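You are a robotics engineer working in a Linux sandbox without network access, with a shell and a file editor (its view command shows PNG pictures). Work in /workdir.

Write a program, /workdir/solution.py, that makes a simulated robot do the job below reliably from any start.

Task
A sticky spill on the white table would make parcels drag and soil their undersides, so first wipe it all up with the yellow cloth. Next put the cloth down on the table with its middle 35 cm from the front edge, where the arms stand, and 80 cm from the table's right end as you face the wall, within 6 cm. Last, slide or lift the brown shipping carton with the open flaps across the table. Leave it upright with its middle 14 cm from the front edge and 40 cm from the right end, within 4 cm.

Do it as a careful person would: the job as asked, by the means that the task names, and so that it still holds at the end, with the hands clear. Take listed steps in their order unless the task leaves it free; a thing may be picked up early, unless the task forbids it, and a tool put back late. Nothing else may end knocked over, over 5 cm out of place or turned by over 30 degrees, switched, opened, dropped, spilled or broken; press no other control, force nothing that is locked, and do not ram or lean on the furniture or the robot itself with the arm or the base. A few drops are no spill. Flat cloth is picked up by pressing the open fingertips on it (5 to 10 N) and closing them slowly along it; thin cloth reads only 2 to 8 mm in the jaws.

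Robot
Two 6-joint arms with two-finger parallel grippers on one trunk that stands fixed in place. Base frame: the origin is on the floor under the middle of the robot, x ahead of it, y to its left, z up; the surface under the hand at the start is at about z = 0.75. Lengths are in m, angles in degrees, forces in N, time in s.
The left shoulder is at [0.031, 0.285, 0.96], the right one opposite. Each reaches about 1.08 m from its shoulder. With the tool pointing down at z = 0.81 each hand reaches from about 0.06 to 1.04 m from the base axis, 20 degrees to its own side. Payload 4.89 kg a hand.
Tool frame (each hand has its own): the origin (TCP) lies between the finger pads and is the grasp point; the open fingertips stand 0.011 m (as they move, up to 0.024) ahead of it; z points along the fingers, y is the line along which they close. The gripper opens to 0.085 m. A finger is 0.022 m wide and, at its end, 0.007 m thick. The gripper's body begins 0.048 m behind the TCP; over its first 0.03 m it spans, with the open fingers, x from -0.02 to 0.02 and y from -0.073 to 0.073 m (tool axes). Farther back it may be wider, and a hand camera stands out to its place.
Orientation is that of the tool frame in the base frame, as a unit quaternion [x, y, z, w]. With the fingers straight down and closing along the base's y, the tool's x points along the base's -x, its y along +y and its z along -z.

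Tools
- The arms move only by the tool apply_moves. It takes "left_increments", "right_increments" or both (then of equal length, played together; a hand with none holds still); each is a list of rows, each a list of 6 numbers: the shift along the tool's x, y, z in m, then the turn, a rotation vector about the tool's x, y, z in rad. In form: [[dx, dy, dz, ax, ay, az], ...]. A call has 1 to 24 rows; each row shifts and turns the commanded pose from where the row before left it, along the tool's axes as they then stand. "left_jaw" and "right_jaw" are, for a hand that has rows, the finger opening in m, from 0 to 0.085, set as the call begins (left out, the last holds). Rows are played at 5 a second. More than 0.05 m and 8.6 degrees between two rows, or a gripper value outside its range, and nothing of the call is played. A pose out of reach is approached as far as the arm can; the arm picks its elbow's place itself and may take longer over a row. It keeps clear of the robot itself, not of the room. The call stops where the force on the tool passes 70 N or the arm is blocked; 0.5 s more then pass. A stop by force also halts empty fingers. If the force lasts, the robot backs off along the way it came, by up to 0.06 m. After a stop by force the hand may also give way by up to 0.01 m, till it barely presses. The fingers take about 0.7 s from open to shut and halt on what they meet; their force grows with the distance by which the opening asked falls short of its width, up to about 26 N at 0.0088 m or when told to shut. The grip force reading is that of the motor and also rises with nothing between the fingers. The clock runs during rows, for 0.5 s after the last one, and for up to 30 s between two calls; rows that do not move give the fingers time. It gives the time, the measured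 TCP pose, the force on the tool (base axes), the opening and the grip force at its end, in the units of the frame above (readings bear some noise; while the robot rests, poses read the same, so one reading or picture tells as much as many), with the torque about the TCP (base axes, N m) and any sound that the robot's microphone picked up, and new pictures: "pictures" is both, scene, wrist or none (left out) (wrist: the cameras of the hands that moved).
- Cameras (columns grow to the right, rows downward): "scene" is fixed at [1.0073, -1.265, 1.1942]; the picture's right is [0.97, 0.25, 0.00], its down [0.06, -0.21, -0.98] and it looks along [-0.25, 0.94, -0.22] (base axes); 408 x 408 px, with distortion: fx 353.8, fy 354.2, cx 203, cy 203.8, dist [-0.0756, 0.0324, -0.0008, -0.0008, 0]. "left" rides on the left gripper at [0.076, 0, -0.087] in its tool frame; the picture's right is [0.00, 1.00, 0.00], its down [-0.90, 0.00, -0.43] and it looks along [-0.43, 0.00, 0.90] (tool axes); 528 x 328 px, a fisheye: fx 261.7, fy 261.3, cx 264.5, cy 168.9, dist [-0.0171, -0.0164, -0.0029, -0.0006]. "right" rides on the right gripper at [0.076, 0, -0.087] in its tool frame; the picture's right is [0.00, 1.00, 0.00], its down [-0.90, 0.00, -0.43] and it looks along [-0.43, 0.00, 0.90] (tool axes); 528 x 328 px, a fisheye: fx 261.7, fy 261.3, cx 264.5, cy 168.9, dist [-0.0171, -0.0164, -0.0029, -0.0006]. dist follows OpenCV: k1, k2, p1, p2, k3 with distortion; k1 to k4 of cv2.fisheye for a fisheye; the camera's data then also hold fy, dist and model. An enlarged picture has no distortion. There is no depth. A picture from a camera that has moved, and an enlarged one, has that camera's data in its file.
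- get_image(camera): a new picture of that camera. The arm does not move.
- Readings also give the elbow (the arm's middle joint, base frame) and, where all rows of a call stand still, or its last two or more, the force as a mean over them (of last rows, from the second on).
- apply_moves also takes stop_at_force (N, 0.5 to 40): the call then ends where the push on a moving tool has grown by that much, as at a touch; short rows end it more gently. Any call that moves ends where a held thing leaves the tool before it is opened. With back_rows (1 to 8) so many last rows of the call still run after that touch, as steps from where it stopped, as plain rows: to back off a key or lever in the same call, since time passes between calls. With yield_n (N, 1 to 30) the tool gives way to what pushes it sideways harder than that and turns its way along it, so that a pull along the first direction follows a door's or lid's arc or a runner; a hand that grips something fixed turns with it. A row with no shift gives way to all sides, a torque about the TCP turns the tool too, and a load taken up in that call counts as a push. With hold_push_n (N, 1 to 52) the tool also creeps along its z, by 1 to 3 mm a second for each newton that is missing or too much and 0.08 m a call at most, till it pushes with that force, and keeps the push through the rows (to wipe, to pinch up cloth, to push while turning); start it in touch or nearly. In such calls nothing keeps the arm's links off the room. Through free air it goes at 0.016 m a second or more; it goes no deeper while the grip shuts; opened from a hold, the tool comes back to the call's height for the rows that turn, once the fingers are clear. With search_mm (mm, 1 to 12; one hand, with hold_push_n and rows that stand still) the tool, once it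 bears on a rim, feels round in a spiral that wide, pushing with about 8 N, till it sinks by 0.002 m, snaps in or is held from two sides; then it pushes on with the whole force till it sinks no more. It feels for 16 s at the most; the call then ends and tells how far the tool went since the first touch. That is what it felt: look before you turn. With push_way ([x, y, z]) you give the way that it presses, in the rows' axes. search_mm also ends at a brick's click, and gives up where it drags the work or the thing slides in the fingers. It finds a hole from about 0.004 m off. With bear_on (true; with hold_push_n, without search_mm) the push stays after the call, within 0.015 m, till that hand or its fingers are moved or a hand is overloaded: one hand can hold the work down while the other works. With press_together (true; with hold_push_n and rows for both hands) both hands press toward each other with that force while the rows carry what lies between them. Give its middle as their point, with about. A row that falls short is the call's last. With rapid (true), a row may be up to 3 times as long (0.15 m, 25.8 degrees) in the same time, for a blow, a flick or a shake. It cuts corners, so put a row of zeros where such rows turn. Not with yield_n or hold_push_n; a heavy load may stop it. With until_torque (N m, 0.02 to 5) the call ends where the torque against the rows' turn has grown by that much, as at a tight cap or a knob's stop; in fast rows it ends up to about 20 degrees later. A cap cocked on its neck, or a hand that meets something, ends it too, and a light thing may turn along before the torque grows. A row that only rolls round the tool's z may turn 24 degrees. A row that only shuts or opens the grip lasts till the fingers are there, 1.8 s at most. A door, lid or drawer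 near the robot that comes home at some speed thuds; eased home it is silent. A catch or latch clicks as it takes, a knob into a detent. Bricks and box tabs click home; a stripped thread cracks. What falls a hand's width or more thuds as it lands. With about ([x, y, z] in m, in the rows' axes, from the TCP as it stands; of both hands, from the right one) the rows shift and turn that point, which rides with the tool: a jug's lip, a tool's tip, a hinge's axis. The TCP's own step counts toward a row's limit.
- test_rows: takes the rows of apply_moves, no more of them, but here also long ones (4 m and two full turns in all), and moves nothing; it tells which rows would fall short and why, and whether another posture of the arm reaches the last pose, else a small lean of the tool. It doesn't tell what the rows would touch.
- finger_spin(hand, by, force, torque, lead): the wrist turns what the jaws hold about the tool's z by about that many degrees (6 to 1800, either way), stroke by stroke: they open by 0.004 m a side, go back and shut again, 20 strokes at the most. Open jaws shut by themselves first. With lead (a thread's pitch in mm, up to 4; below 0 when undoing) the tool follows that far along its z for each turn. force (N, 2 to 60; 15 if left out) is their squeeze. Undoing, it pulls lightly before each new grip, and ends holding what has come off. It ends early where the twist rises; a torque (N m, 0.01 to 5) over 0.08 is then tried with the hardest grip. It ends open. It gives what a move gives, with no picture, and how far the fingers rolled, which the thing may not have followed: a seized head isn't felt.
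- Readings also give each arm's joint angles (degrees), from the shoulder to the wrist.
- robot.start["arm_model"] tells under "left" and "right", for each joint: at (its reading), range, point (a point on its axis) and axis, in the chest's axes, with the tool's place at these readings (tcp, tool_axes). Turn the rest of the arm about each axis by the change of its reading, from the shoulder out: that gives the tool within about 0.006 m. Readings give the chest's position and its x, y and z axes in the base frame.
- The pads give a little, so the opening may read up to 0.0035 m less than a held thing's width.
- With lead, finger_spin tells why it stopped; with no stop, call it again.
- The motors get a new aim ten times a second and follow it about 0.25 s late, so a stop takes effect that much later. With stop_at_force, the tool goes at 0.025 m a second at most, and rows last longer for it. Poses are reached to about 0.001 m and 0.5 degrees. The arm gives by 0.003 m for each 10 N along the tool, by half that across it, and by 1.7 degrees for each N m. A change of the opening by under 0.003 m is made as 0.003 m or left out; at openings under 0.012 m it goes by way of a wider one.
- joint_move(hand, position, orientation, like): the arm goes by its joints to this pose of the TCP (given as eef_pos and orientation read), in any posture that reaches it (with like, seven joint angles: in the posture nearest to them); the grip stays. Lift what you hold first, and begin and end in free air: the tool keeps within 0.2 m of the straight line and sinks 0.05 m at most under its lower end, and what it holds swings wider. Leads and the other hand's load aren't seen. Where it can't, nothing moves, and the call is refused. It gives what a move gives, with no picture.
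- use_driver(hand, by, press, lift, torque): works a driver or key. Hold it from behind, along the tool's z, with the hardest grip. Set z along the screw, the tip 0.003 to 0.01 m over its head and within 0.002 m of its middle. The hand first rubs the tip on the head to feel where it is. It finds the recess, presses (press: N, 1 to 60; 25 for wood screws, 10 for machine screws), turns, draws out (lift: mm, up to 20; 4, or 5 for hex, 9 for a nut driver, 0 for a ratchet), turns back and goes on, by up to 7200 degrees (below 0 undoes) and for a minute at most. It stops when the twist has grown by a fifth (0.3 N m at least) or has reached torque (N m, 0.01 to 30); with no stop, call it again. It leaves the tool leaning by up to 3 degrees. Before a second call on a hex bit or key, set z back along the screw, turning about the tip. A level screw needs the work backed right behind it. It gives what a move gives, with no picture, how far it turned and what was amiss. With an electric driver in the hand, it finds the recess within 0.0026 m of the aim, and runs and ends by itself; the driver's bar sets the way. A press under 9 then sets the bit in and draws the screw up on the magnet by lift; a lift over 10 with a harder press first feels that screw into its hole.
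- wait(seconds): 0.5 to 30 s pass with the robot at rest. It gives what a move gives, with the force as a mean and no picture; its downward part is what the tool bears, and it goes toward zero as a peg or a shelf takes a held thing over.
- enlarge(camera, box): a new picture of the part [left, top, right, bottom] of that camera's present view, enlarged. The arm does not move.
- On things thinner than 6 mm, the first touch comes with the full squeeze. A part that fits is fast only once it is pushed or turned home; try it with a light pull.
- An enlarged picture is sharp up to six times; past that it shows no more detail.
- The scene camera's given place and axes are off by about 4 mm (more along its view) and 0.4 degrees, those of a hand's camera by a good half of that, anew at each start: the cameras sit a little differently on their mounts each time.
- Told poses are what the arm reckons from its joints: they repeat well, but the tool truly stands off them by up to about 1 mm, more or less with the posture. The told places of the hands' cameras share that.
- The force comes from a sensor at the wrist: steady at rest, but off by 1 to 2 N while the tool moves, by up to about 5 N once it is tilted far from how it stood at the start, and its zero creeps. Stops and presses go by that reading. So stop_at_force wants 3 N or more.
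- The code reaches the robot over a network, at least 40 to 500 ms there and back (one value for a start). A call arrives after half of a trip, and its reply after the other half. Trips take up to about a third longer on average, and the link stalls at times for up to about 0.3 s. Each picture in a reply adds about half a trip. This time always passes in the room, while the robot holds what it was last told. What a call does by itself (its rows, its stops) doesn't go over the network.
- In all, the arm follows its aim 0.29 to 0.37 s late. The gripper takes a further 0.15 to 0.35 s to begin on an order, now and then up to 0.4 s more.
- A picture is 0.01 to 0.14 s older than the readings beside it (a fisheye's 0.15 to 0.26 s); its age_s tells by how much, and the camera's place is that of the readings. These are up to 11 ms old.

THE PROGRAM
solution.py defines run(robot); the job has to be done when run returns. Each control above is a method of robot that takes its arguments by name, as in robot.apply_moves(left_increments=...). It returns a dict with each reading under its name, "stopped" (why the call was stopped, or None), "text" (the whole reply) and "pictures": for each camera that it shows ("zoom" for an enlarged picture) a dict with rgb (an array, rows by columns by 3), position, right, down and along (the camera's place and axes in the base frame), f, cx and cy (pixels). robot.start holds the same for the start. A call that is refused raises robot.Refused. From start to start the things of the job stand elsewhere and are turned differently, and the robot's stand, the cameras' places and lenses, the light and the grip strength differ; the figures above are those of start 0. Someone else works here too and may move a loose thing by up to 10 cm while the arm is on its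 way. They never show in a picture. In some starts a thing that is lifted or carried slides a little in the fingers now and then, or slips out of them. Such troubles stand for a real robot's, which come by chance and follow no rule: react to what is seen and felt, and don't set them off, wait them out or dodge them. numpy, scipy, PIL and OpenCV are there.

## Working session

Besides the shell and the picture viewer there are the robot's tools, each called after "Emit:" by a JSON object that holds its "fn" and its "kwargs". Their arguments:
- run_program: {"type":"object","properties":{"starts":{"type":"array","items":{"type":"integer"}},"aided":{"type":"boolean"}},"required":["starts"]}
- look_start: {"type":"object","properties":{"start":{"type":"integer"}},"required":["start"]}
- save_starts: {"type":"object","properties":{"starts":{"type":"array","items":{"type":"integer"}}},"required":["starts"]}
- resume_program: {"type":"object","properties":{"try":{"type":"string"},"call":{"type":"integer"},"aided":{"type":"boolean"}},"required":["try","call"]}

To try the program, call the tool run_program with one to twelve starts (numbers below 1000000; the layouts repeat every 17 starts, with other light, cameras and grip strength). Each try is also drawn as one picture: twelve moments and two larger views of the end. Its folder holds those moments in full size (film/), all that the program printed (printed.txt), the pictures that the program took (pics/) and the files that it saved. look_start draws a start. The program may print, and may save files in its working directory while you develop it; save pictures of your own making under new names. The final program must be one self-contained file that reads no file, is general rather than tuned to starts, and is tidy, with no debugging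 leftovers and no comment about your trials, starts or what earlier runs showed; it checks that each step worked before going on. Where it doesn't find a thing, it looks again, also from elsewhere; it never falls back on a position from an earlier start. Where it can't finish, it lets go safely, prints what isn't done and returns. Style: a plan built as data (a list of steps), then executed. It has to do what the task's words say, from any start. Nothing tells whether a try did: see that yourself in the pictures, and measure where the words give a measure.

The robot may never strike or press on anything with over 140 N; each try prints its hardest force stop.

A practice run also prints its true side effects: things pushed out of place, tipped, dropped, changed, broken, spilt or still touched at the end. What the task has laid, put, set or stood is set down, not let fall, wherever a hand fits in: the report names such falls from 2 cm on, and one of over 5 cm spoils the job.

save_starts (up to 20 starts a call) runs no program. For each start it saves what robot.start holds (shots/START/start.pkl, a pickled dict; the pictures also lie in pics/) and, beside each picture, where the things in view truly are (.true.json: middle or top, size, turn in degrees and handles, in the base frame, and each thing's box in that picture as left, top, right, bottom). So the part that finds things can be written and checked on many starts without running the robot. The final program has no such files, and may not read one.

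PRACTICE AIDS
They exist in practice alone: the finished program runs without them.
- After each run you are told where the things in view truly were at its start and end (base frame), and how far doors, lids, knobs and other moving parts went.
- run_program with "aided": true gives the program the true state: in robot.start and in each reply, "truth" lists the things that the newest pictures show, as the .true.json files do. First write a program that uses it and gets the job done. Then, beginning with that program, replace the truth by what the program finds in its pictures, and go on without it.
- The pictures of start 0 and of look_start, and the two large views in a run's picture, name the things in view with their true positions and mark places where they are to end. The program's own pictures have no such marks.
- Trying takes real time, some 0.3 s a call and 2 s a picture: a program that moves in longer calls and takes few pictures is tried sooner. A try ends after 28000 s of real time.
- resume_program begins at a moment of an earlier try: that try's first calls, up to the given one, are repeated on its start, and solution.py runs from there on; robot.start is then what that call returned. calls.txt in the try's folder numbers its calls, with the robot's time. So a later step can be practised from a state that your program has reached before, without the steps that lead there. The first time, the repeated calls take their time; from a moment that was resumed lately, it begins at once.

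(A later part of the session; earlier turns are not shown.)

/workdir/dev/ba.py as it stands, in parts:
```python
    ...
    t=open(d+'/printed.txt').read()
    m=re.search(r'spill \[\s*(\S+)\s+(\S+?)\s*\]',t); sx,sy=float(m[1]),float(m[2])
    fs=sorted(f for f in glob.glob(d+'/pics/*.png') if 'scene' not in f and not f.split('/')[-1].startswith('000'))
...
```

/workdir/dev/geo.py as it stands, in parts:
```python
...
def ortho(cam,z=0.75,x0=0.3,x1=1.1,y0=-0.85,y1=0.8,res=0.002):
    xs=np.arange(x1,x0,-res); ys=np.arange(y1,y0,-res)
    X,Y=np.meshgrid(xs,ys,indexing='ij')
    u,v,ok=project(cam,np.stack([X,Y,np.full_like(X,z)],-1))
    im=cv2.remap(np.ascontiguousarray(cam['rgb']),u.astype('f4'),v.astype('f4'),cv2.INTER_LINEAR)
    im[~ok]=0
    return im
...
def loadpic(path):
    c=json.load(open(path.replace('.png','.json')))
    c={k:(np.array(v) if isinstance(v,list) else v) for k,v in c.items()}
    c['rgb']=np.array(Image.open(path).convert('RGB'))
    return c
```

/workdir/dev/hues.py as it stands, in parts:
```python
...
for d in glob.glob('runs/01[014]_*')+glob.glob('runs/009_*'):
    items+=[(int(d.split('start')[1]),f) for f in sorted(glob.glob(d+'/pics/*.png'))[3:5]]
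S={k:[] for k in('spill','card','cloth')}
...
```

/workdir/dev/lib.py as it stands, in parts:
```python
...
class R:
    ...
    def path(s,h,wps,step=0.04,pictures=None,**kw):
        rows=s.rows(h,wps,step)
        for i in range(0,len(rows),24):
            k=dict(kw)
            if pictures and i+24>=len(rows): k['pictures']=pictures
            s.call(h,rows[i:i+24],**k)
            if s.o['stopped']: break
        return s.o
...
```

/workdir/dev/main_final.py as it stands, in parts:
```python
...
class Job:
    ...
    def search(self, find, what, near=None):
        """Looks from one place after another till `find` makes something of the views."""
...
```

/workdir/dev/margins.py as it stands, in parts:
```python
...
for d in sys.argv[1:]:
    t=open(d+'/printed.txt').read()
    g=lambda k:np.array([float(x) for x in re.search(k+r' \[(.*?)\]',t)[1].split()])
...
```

```bash
cd /workdir && cat solution.py | sed -n 1,330p
```

```text
"""Wipe up the spill, put the cloth down, then slide the carton across the table.

The hands always point down, so a pose is (x, y, z, yaw) in the base frame, in
metres and degrees. Everything is found in the hand cameras' pictures, which are
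redrawn as maps of the table's plane. PLAN, at the end, lists the steps.
"""

from collections import namedtuple
from itertools import product

import cv2
import numpy as np
from scipy import ndimage
from scipy.spatial.transform import Rotation

# The task: places as (from the front edge, from the right end), and the largest
# measured miss that is accepted, which leaves room for the cameras' error.
CLOTH_GOAL, CLOTH_MISS = (0.35, 0.80), 0.045
CARTON_GOAL, CARTON_MISS = (0.14, 0.40), 0.02

# The things.
TABLE_Z = 0.75
CARTON_HALF = np.array([0.084, 0.064])
WALL_HEIGHT, FLAP_TOP, FLAP_LEAN = 0.064, 0.127, 0.006
CLOTH_RADIUS = 0.065                      # of the cloth when it is pinched up

# The robot.
HANDS = ("left", "right")
ARM_SPAN, ARM_OFFSET = 0.817, 0.127       # upper arm plus forearm; the wrist's side step
WRIST_IN, WRIST_UP = 0.10, 0.242          # the forearm's end, from a TCP that points down
MAX_STRETCH, MAX_TWIST = 0.985, 140.0
JAW_OPEN, TIP_OPEN, TIP_SHUT = 0.085, 0.011, 0.024
HAND_DISCS = np.array([[0, 0, 0.045], [0, 0.05, 0.027], [0, -0.05, 0.027],
                       [0.076, 0, 0.03]])  # the hand from above: tool x, tool y, radius
MAX_ROWS, ROW_TURN = 24, 8.0

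# Heights of the TCP, lengths of a row, and forces.
LOOK_Z, TRAVEL_Z, CARRY_Z = TABLE_Z + 0.39, TABLE_Z + 0.20, TABLE_Z + 0.125
FLAP_GRIP_Z = TABLE_Z + 0.096
FLAP_EASE = 0.005                         # the gripped side rides this high, so it can't dig in
FAST, GENTLE, SLOW, CREEP = 0.04, 0.02, 0.012, 0.005
TOUCH_N, PINCH_N, WIPE_N = 4.0, 7.0, 8.0
HAND_MARGIN = 0.015

# Where the hands wait, and pairs of places (left, right) from which they search.
PARK = {"left": (0.40, 0.58, LOOK_Z, 0.0), "right": (0.40, -0.58, LOOK_Z, 0.0)}
SEARCH = [((0.50, 0.28), (0.50, -0.35)), ((0.66, 0.18), (0.64, -0.28)),
          ((0.58, 0.55), (0.40, -0.55)), ((0.38, 0.20), (0.68, -0.55))]

# The map of the table's plane.
CELL, ORIGIN = 0.0025, np.array([0.15, -1.05])
GRID = ORIGIN + CELL * np.moveaxis(np.indices((400, 840)), 0, -1)


class Trouble(Exception):
    """A step did not go as it should."""


# --------------------------------------------------------------------- geometry

def heading(degrees):
    angle = np.radians(degrees)
    return np.stack([np.cos(angle), np.sin(angle)], -1)


def bearing(vector):
    return np.degrees(np.arctan2(vector[1], vector[0]))


def turned(points, degrees):
    c, s = heading(degrees)
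    return np.asarray(points) @ np.array([[c, s], [-s, c]])


def wrapped(degrees, about=0.0, period=360.0):
    return about + (degrees - about + period / 2) % period - period / 2


def distance(a, b):
    return float(np.linalg.norm(np.asarray(a)[:2] - np.asarray(b)[:2]))


def pointing_down(yaw):
    return Rotation.from_euler("z", yaw, degrees=True) * Rotation.from_quat([0, 1, 0, 0])


def subdivided(points, step):
    """The polyline through the points, in pieces of at most `step`."""
    points = np.asarray(points, float)
    out = [points[0]]
        out.extend(np.linspace(a, b, int(np.ceil(distance(a, b) / step)) + 1)[1:])
    return np.array(out)


def offsets(radius, step):
    """Shifts on a square lattice within the radius, the shortest first."""
    line = step * np.arange(-int(radius / step), int(radius / step) + 1)
    return sorted((np.array(p) for p in product(line, line) if np.hypot(*p) <= radius + 1e-9),
                  key=np.linalg.norm)


def inward_spiral(centre, radius, start, sense, pitch=0.014, step=0.009):
    """A whole circle from the bearing `start` on, then a spiral to the centre."""
    points, swept = [], 0.0
    while radius > 0.004:
        points.append(centre + radius * heading(start + sense * swept))
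        turn = min(np.degrees(step / radius), 45.0)
        swept += turn
        if swept > 360:
            radius -= pitch * turn / 360
    return np.array(points)


def value_at(field, points):
    index = np.round((np.asarray(points) - ORIGIN) / CELL).astype(int)
    index = np.clip(index, 0, np.array(field.shape) - 1)
    return field[index[..., 0], index[..., 1]]


def grown(mask, by):
    outside = np.uint8(~mask)
    return cv2.distanceTransform(outside, cv2.DIST_L2, 5) * CELL <= by


def blobs(mask, least_area):
    """The mask's connected parts of at least that area, the largest first."""
    _, labels, stats, _ = cv2.connectedComponentsWithStats(np.uint8(mask))
    areas = stats[1:, cv2.CC_STAT_AREA] * CELL ** 2
    return [labels == k + 1 for k in np.argsort(-areas) if areas[k] >= least_area]


def area(mask):
    return np.count_nonzero(mask) * CELL ** 2


def middle(mask):
    return GRID[mask].mean(0)


def overlap(a, b):
    return np.count_nonzero(a & b) / max(np.count_nonzero(a | b), 1)


class Table:
    """The table's front right corner and the way from its front edge to the wall."""

    def __init__(self, corner, yaw):
        self.corner, self.yaw = corner, yaw
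        self.top = self.inside(GRID) > 0.008

    def place(self, from_front, from_right):
        return self.corner + turned([from_front, from_right], self.yaw)

    def measure(self, points):
        return turned(np.asarray(points) - self.corner, -self.yaw)

    def inside(self, points):
        return self.measure(points).min(-1)


class Carton(namedtuple("Carton", "x y yaw")):
    """The open carton, upright on the table."""

    SIDES = np.array([[1, 0], [0, 1], [-1, 0], [0, -1]])
    CORNERS = np.array([[1, -1], [1, 1], [-1, 1], [-1, -1]])

    @property
    def middle(self):
        return np.array([self.x, self.y])

    def gap(self, points):
        """Signed distance from the carton, flaps included, as seen from above."""
        over = np.abs(turned(points - self.middle, -self.yaw)) - CARTON_HALF - FLAP_LEAN
        return np.linalg.norm(np.maximum(over, 0), axis=-1) + np.minimum(over.max(-1), 0)

    def room(self, points, yaw):
        """What a hand with the cloth, low at these points, has to spare beside the carton."""
        points = np.asarray(points)
        discs = points[..., None, :] + turned(HAND_DISCS[:, :2] * [-1, 1], yaw)
        hand = (self.gap(discs) - HAND_DISCS[:, 2]).min(-1) - HAND_MARGIN
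        return np.minimum(hand, self.gap(points) - CLOTH_RADIUS + FLAP_LEAN)

    def avoided(self, point, yaw):
        """The point, shifted away from the carton till a low hand has room there."""
        point = np.array(point, float)
        while self.room(point, yaw) < 0:
            around = point + 0.002 * heading(np.arange(0, 360, 10))
            point = around[np.argmax(self.gap(around))]
        return point

    def outline(self, eye, window=np.s_[0:GRID.shape[0], 0:GRID.shape[1]]):
        """The cells of the map (or of a window of it) that the carton hides from the eye."""
        def cells(local, height):
            scale = (eye[2] - TABLE_Z) / max(eye[2] - TABLE_Z - height, 0.03)
            spot = eye[:2] + scale * (self.middle + turned(local, self.yaw) - eye[:2])
            return (spot - GRID[window][0, 0])[:, ::-1] / CELL

        corners = self.CORNERS * CARTON_HALF
        foot, rim = cells(corners, 0.0), cells(corners, WALL_HEIGHT)
        faces = [np.vstack([foot, rim])]
        for k, side in enumerate(self.SIDES):
            ends = [k, (k + 1) % 4]
            faces.append(np.vstack([rim[ends], cells(corners[ends] + FLAP_LEAN * side, FLAP_TOP)]))
        mask = np.zeros(GRID[window].shape[:2], np.uint8)
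        for face in faces:
            cv2.fillConvexPoly(mask, cv2.convexHull(np.int32(face * 16)), 1, shift=4)
        return mask > 0

    def flap(self, k):
        """From the middle to flap k's middle, when the jaws hold that flap upright."""
        return turned(self.SIDES[k] * (CARTON_HALF - 0.003), self.yaw)


# ------------------------------------------------------------------- perception

def project(picture, points):
    """Columns, rows and angles off the axis of points in a fisheye picture."""
    rays = points - picture["position"]
    x, y, z = (rays @ picture[axis] for axis in ("right", "down", "along"))
    off = np.maximum(np.hypot(x, y), 1e-9)
    angle = np.arctan2(off, z)
    squared = np.minimum(angle, 1.3) ** 2
    scale = angle * np.polyval([*picture["dist"][::-1], 1.0], squared) / off
    return (picture["cx"] + picture["f"] * x * scale,
            picture["cy"] + picture["fy"] * y * scale, angle)


def own_hand(picture, position, orientation, opening, with_cloth):
    """The pixels that the camera's own hand, and the cloth in it, cover."""
    w = opening / 2
    tip = TIP_SHUT - (TIP_SHUT - TIP_OPEN) * (opening / JAW_OPEN) ** 2
    parts = []
    for s in (1, -1):
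        pad = list(product((-0.012, 0.012), (s * w, s * (w + 0.016)), (tip - 0.04, tip)))
        knuckle = list(product((-0.02, 0.02), (s * w, s * (w + 0.026)), (tip - 0.04,)))
        root = list(product((-0.02, 0.02), (s * 0.02, s * 0.073), (-0.055,)))
        parts += [pad, knuckle + root]
    parts.append(list(product((-0.03, 0.03), (-0.05, 0.05), (-0.055, -0.052))))
    if with_cloth:
        parts.append(list(product((-0.08, 0.08), (-0.045, 0.045), (0.015, 0.11))))
    mask = np.zeros(picture["rgb"].shape[:2], np.uint8)
    for part in parts:
        u, v, _ = project(picture, position + orientation.apply(part))
        cv2.fillConvexPoly(mask, cv2.convexHull(np.int32(np.c_[u, v])), 1)
    return cv2.dilate(mask, np.ones((13, 13), np.uint8))


class View:
    """A hand camera's picture as a map of the table's plane, sorted by colour."""

    def __init__(self, picture, covered):
        self.eye = np.asarray(picture["position"], float)
        image = cv2.GaussianBlur(np.float32(picture["rgb"]), (0, 0), 0.7)
        plane = np.dstack([GRID, np.full(GRID.shape[:2], TABLE_Z)])
        u, v, angle = np.float32(project(picture, plane))
        self.seen = (angle < 1.02) & (cv2.remap(1 - covered, u, v, cv2.INTER_NEAREST) > 0)
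        rgb = cv2.remap(image, u, v, cv2.INTER_LINEAR, borderMode=cv2.BORDER_REPLICATE)
        rgb = np.float32(np.maximum(rgb, 1.0) / self.white(rgb[self.seen]))
        self.hue, self.sat, self.val = cv2.split(cv2.cvtColor(rgb, cv2.COLOR_RGB2HSV))
        self.tint = (rgb[..., 0] - rgb[..., 2]) / (rgb[..., 0] + rgb[..., 2])
        self.bare = self.seen & (self.sat < 0.18) & (self.val > 0.45)
        self.warm = self.seen & (self.sat > 0.2) & (self.hue > 10) & (self.hue < 60)
        self.yellow = self.warm & (self.hue > 38) & (self.sat > 0.4) & (self.val > 0.4)
        self.brown = self.warm & ~self.yellow & (self.val < 0.95)

    @staticmethod
    def white(colours):
        """The table's colour: the median of what is bright and nearly grey."""
        high = colours.max(1)
        grey = colours.min(1) > 0.75 * high
        if np.count_nonzero(grey) < 100:
            raise Trouble("a picture shows no white table")
        return np.median(colours[grey & (high >= 0.6 * np.percentile(high[grey], 90))], axis=0)


def edge_points(view, axis):
    """Where the table's white begins, along the map's x (axis 0) or y (axis 1)."""
    parts = blobs(ndimage.binary_opening(view.bare & (view.val > 0.55), iterations=2), 0.02)
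    if not parts:
        return np.empty((0, 2))
    maps = (parts[0], view.seen, view.val, GRID)
    white, seen, val, grid = (np.moveaxis(cells, axis, 0) for cells in maps)
    first, line = white.argmax(0), np.arange(white.shape[1])
    before, after = np.maximum(first - 4, 0), np.minimum(first + 4, len(white) - 1)
    sharp = (first > 4) & seen[before, line] & (val[before, line] < 0.7 * val[after, line])
    return grid[first[sharp], line[sharp]]


def densest(values, width=0.006):
    """Which of the values lie in their densest band."""
    ordered = np.sort(values)
    counts = np.searchsorted(ordered, ordered + 2 * width) - np.arange(len(ordered))
    return np.abs(values - ordered[counts.argmax()] - width) <= width


def find_table(views):
    front, end = (np.vstack([edge_points(view, axis) for view in views]) for axis in (0, 1))
    if min(len(front), len(end)) == 0:
        return None
    bands = (densest(front @ heading(yaw)) for yaw in np.arange(-20, 20.1, 0.5))
    front = front[max(bands, key=np.count_nonzero)]
    if np.ptp(front[:, 1]) < 0.5:
        return None
    yaw = -np.degrees(np.arctan(np.polyfit(front[:, 1], front[:, 0], 1)[0]))
    end = end[densest(end @ heading(yaw + 90))]
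    if len(end) < 40:
        return None
    corner = [np.median(front @ heading(yaw)), np.median(end @ heading(yaw + 90))]
    return Table(turned(corner, yaw), yaw)


def fit_carton(view, table, guesses):
    """The carton whose outline best covers brown and spares white, from the best guesses on."""
    centre = np.int32((np.mean(guesses, axis=0)[:2] - ORIGIN) / CELL)
    window = tuple(slice(max(c - 150, 0), c + 150) for c in centre)
    gain = np.where(table.top, np.int8(view.brown) - np.int8(view.bare), 0)[window]

    def score(carton):
        return gain[carton.outline(view.eye, window)].sum()

    def refined(best):
        for step in (0.008, 0.004, 0.002, 0.001):
            shifts = np.array(list(product((0, -step, step), repeat=3))) * [1, 1, 500]
            while (better := max((Carton(*(best + s)) for s in shifts), key=score)) != best:
                best = better
        return best

    return max(map(refined, sorted(guesses, key=score)[-3:]), key=score)
```

```bash
cd /workdir && cat > dev/allviews.py <<'E'
# the spill area from every hand picture of a run, with where a mirror image of a far lamp would move
import sys,glob,re; sys.path.insert(0,'dev')
from geo import *
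d=sys.argv[1]
t=open(d+'/printed.txt').read()
m=re.search(r'spill \[\s*(\S+)\s+(\S+?)\s*\]',t); sx,sy=float(m[1]),float(m[2])
fs=sorted(f for f in glob.glob(d+'/pics/*.png') if 'scene' not in f)
tiles=[]
for f in fs:
    c=loadpic(f)
    im=ortho(c,x0=sx-0.225,x1=sx+0.225,y0=sy-0.225,y1=sy+0.225,res=0.0015)[:300,:300]
    im=np.pad(im,((0,300-im.shape[0]),(0,300-im.shape[1]),(0,0)))
    ok=(im.min(2)>90)
    if ok.sum()<15000: continue
    med=np.median(im[ok],axis=0)
    im=np.clip((im.astype(float)-med)*2.5+150,0,255).astype('u1')
    cv2.putText(im,f.split('/')[-1][:5]+' %.2f %.2f %.2f'%tuple(c['position']),(2,12),0,0.45,(255,0,0))
    cv2.circle(im,(150,150),30,(0,160,255),1)
    tiles.append(im)
while len(tiles)%5: tiles.append(tiles[0]*0)
Image.fromarray(np.vstack([np.hstack(tiles[i:i+5]) for i in range(0,len(tiles),5)])).save('dev/allviews.png')
E
python dev/allviews.py runs/018_start60021
```

```text
(no output)
```

View /workdir/dev/allviews.png

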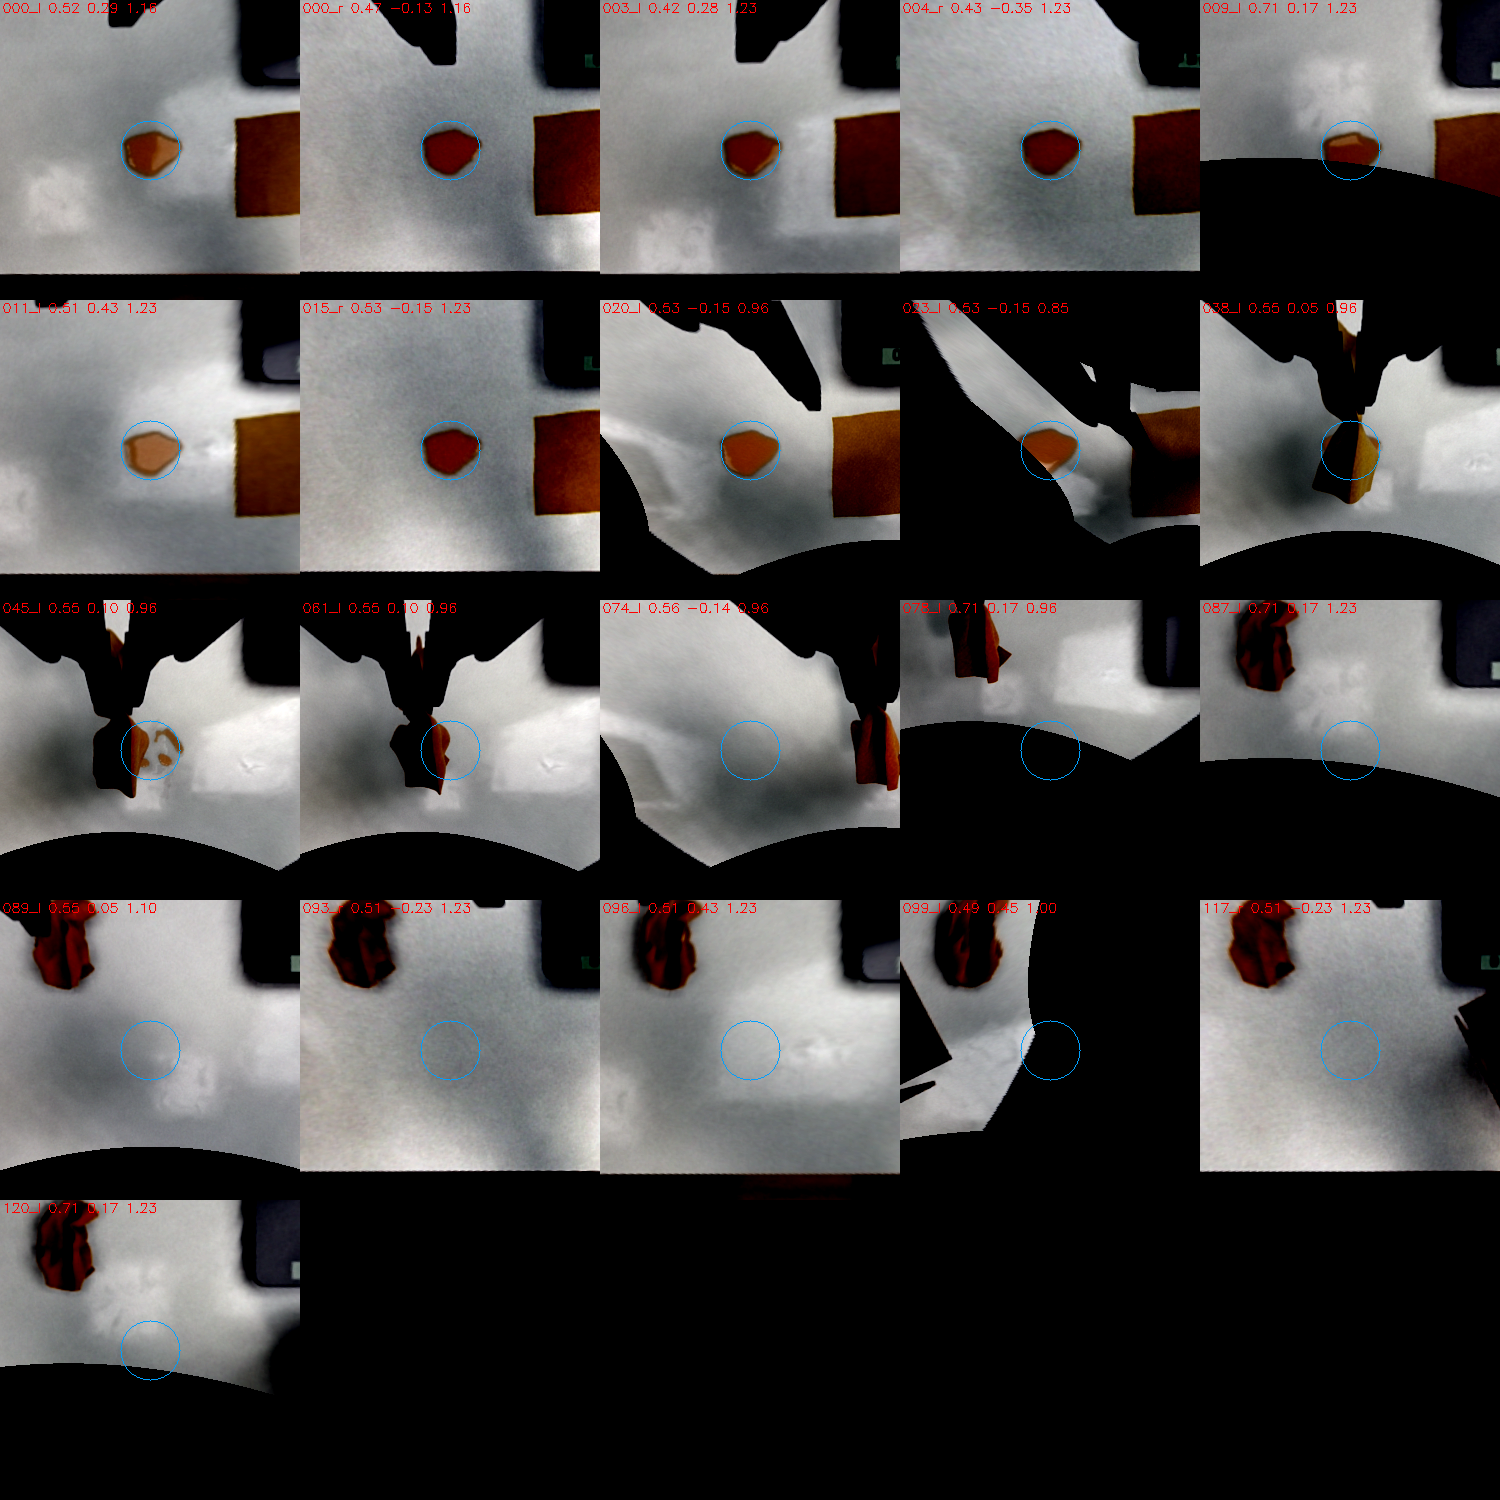

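```bash
cd /workdir && cmp solution.py runs/018_start60026/solution.py && cmp solution.py runs/017_start60010/solution.py && echo "file unchanged since both runs" && python -m py_compile solution.py && grep -n -i -E "open\(|truth|pickle|imwrite|\.save|debug|trial|start[0-9]|sleep|TODO" solution.py; tail -50 solution.py; grep -h -v -E "done$|^stains left: 0.0|^cloth at|^carton at|^table corner|job is done" runs/017_*/printed.txt runs/018_*/printed.txt; echo ---; cat runs/017_start60017/printed.txt
```

```text
file unchanged since both runs
CLEAR = Step("clear the hands", Job.clear_hands, None, 3, "clear the hands")
PLAN = [
    Step("find the things", Job.survey, None, 2, "find the things"),
    Step("pick up the cloth", Job.take_cloth, Job.has_cloth, 8, "pick up the cloth"),
    Step("wipe up the spill", Job.wipe, Job.spill_gone, 8, "pick up the cloth"),
    Step("put the cloth down", Job.put_cloth_down, Job.cloth_in_place, 5, "pick up the cloth"),
    Step("see that the table is clean", None, Job.table_clean, 3, "pick up the cloth"),
    Step("slide the carton", Job.slide_carton, Job.carton_in_place, 8, "slide the carton"),
    Step("see that the cloth is still in place", None, Job.cloth_in_place, 2, "pick up the cloth"),
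    CLEAR,
]


def attempt(robot, job, step):
    """Runs a step. Returns what went wrong, or None."""
    try:
        if step.action:
            step.action(job)
        if step.check and not step.check(job):
            return "the check failed"
    except (Trouble, robot.Refused) as trouble:
        return str(trouble)
    return None


def give_up(robot, job, steps_left):
    """Lets go safely and says what isn't done."""
    cleared = any(attempt(robot, job, CLEAR) is None for _ in range(CLEAR.tries))
    undone = [step.name for step in steps_left if step is not CLEAR or not cleared]
    print("Not done: " + "; ".join(undone) if undone else "The job is done.")


def run(robot):
    job = Job(robot)
    names = [step.name for step in PLAN]
    failures = dict.fromkeys(names, 0)
    index = 0
    while index < len(PLAN):
        step = PLAN[index]
        fault = attempt(robot, job, step)
        print(f"{step.name}: {fault or 'done'}")
        if fault is None:
            index += 1
            continue
        failures[step.name] += 1
        if failures[step.name] >= step.tries:
            give_up(robot, job, PLAN[index:])
            return
        index = names.index(step.back_to)
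    print("The job is done.")
slide the carton: the check failed
---
table corner [ 0.44 -0.68], cloth [ 0.603 -0.203], spill [ 0.62  -0.004], carton [  0.565   0.521 174.5  ]
find the things: done
pick up the cloth: done
stains left: 0.0 cm2
wipe up the spill: done
cloth at [0.349 0.799] from the front edge and right end
put the cloth down: done
stains left: 0.0 cm2
see that the table is clean: done
carton at [0.126 1.198] from the front edge and right end
carton at [0.153 0.43 ] from the front edge and right end
slide the carton: the check failed
carton at [0.154 0.43 ] from the front edge and right end
carton at [0.15  0.399] from the front edge and right end
slide the carton: done
cloth at [0.349 0.799] from the front edge and right end
see that the cloth is still in place: done
clear the hands: done
The job is done.
```

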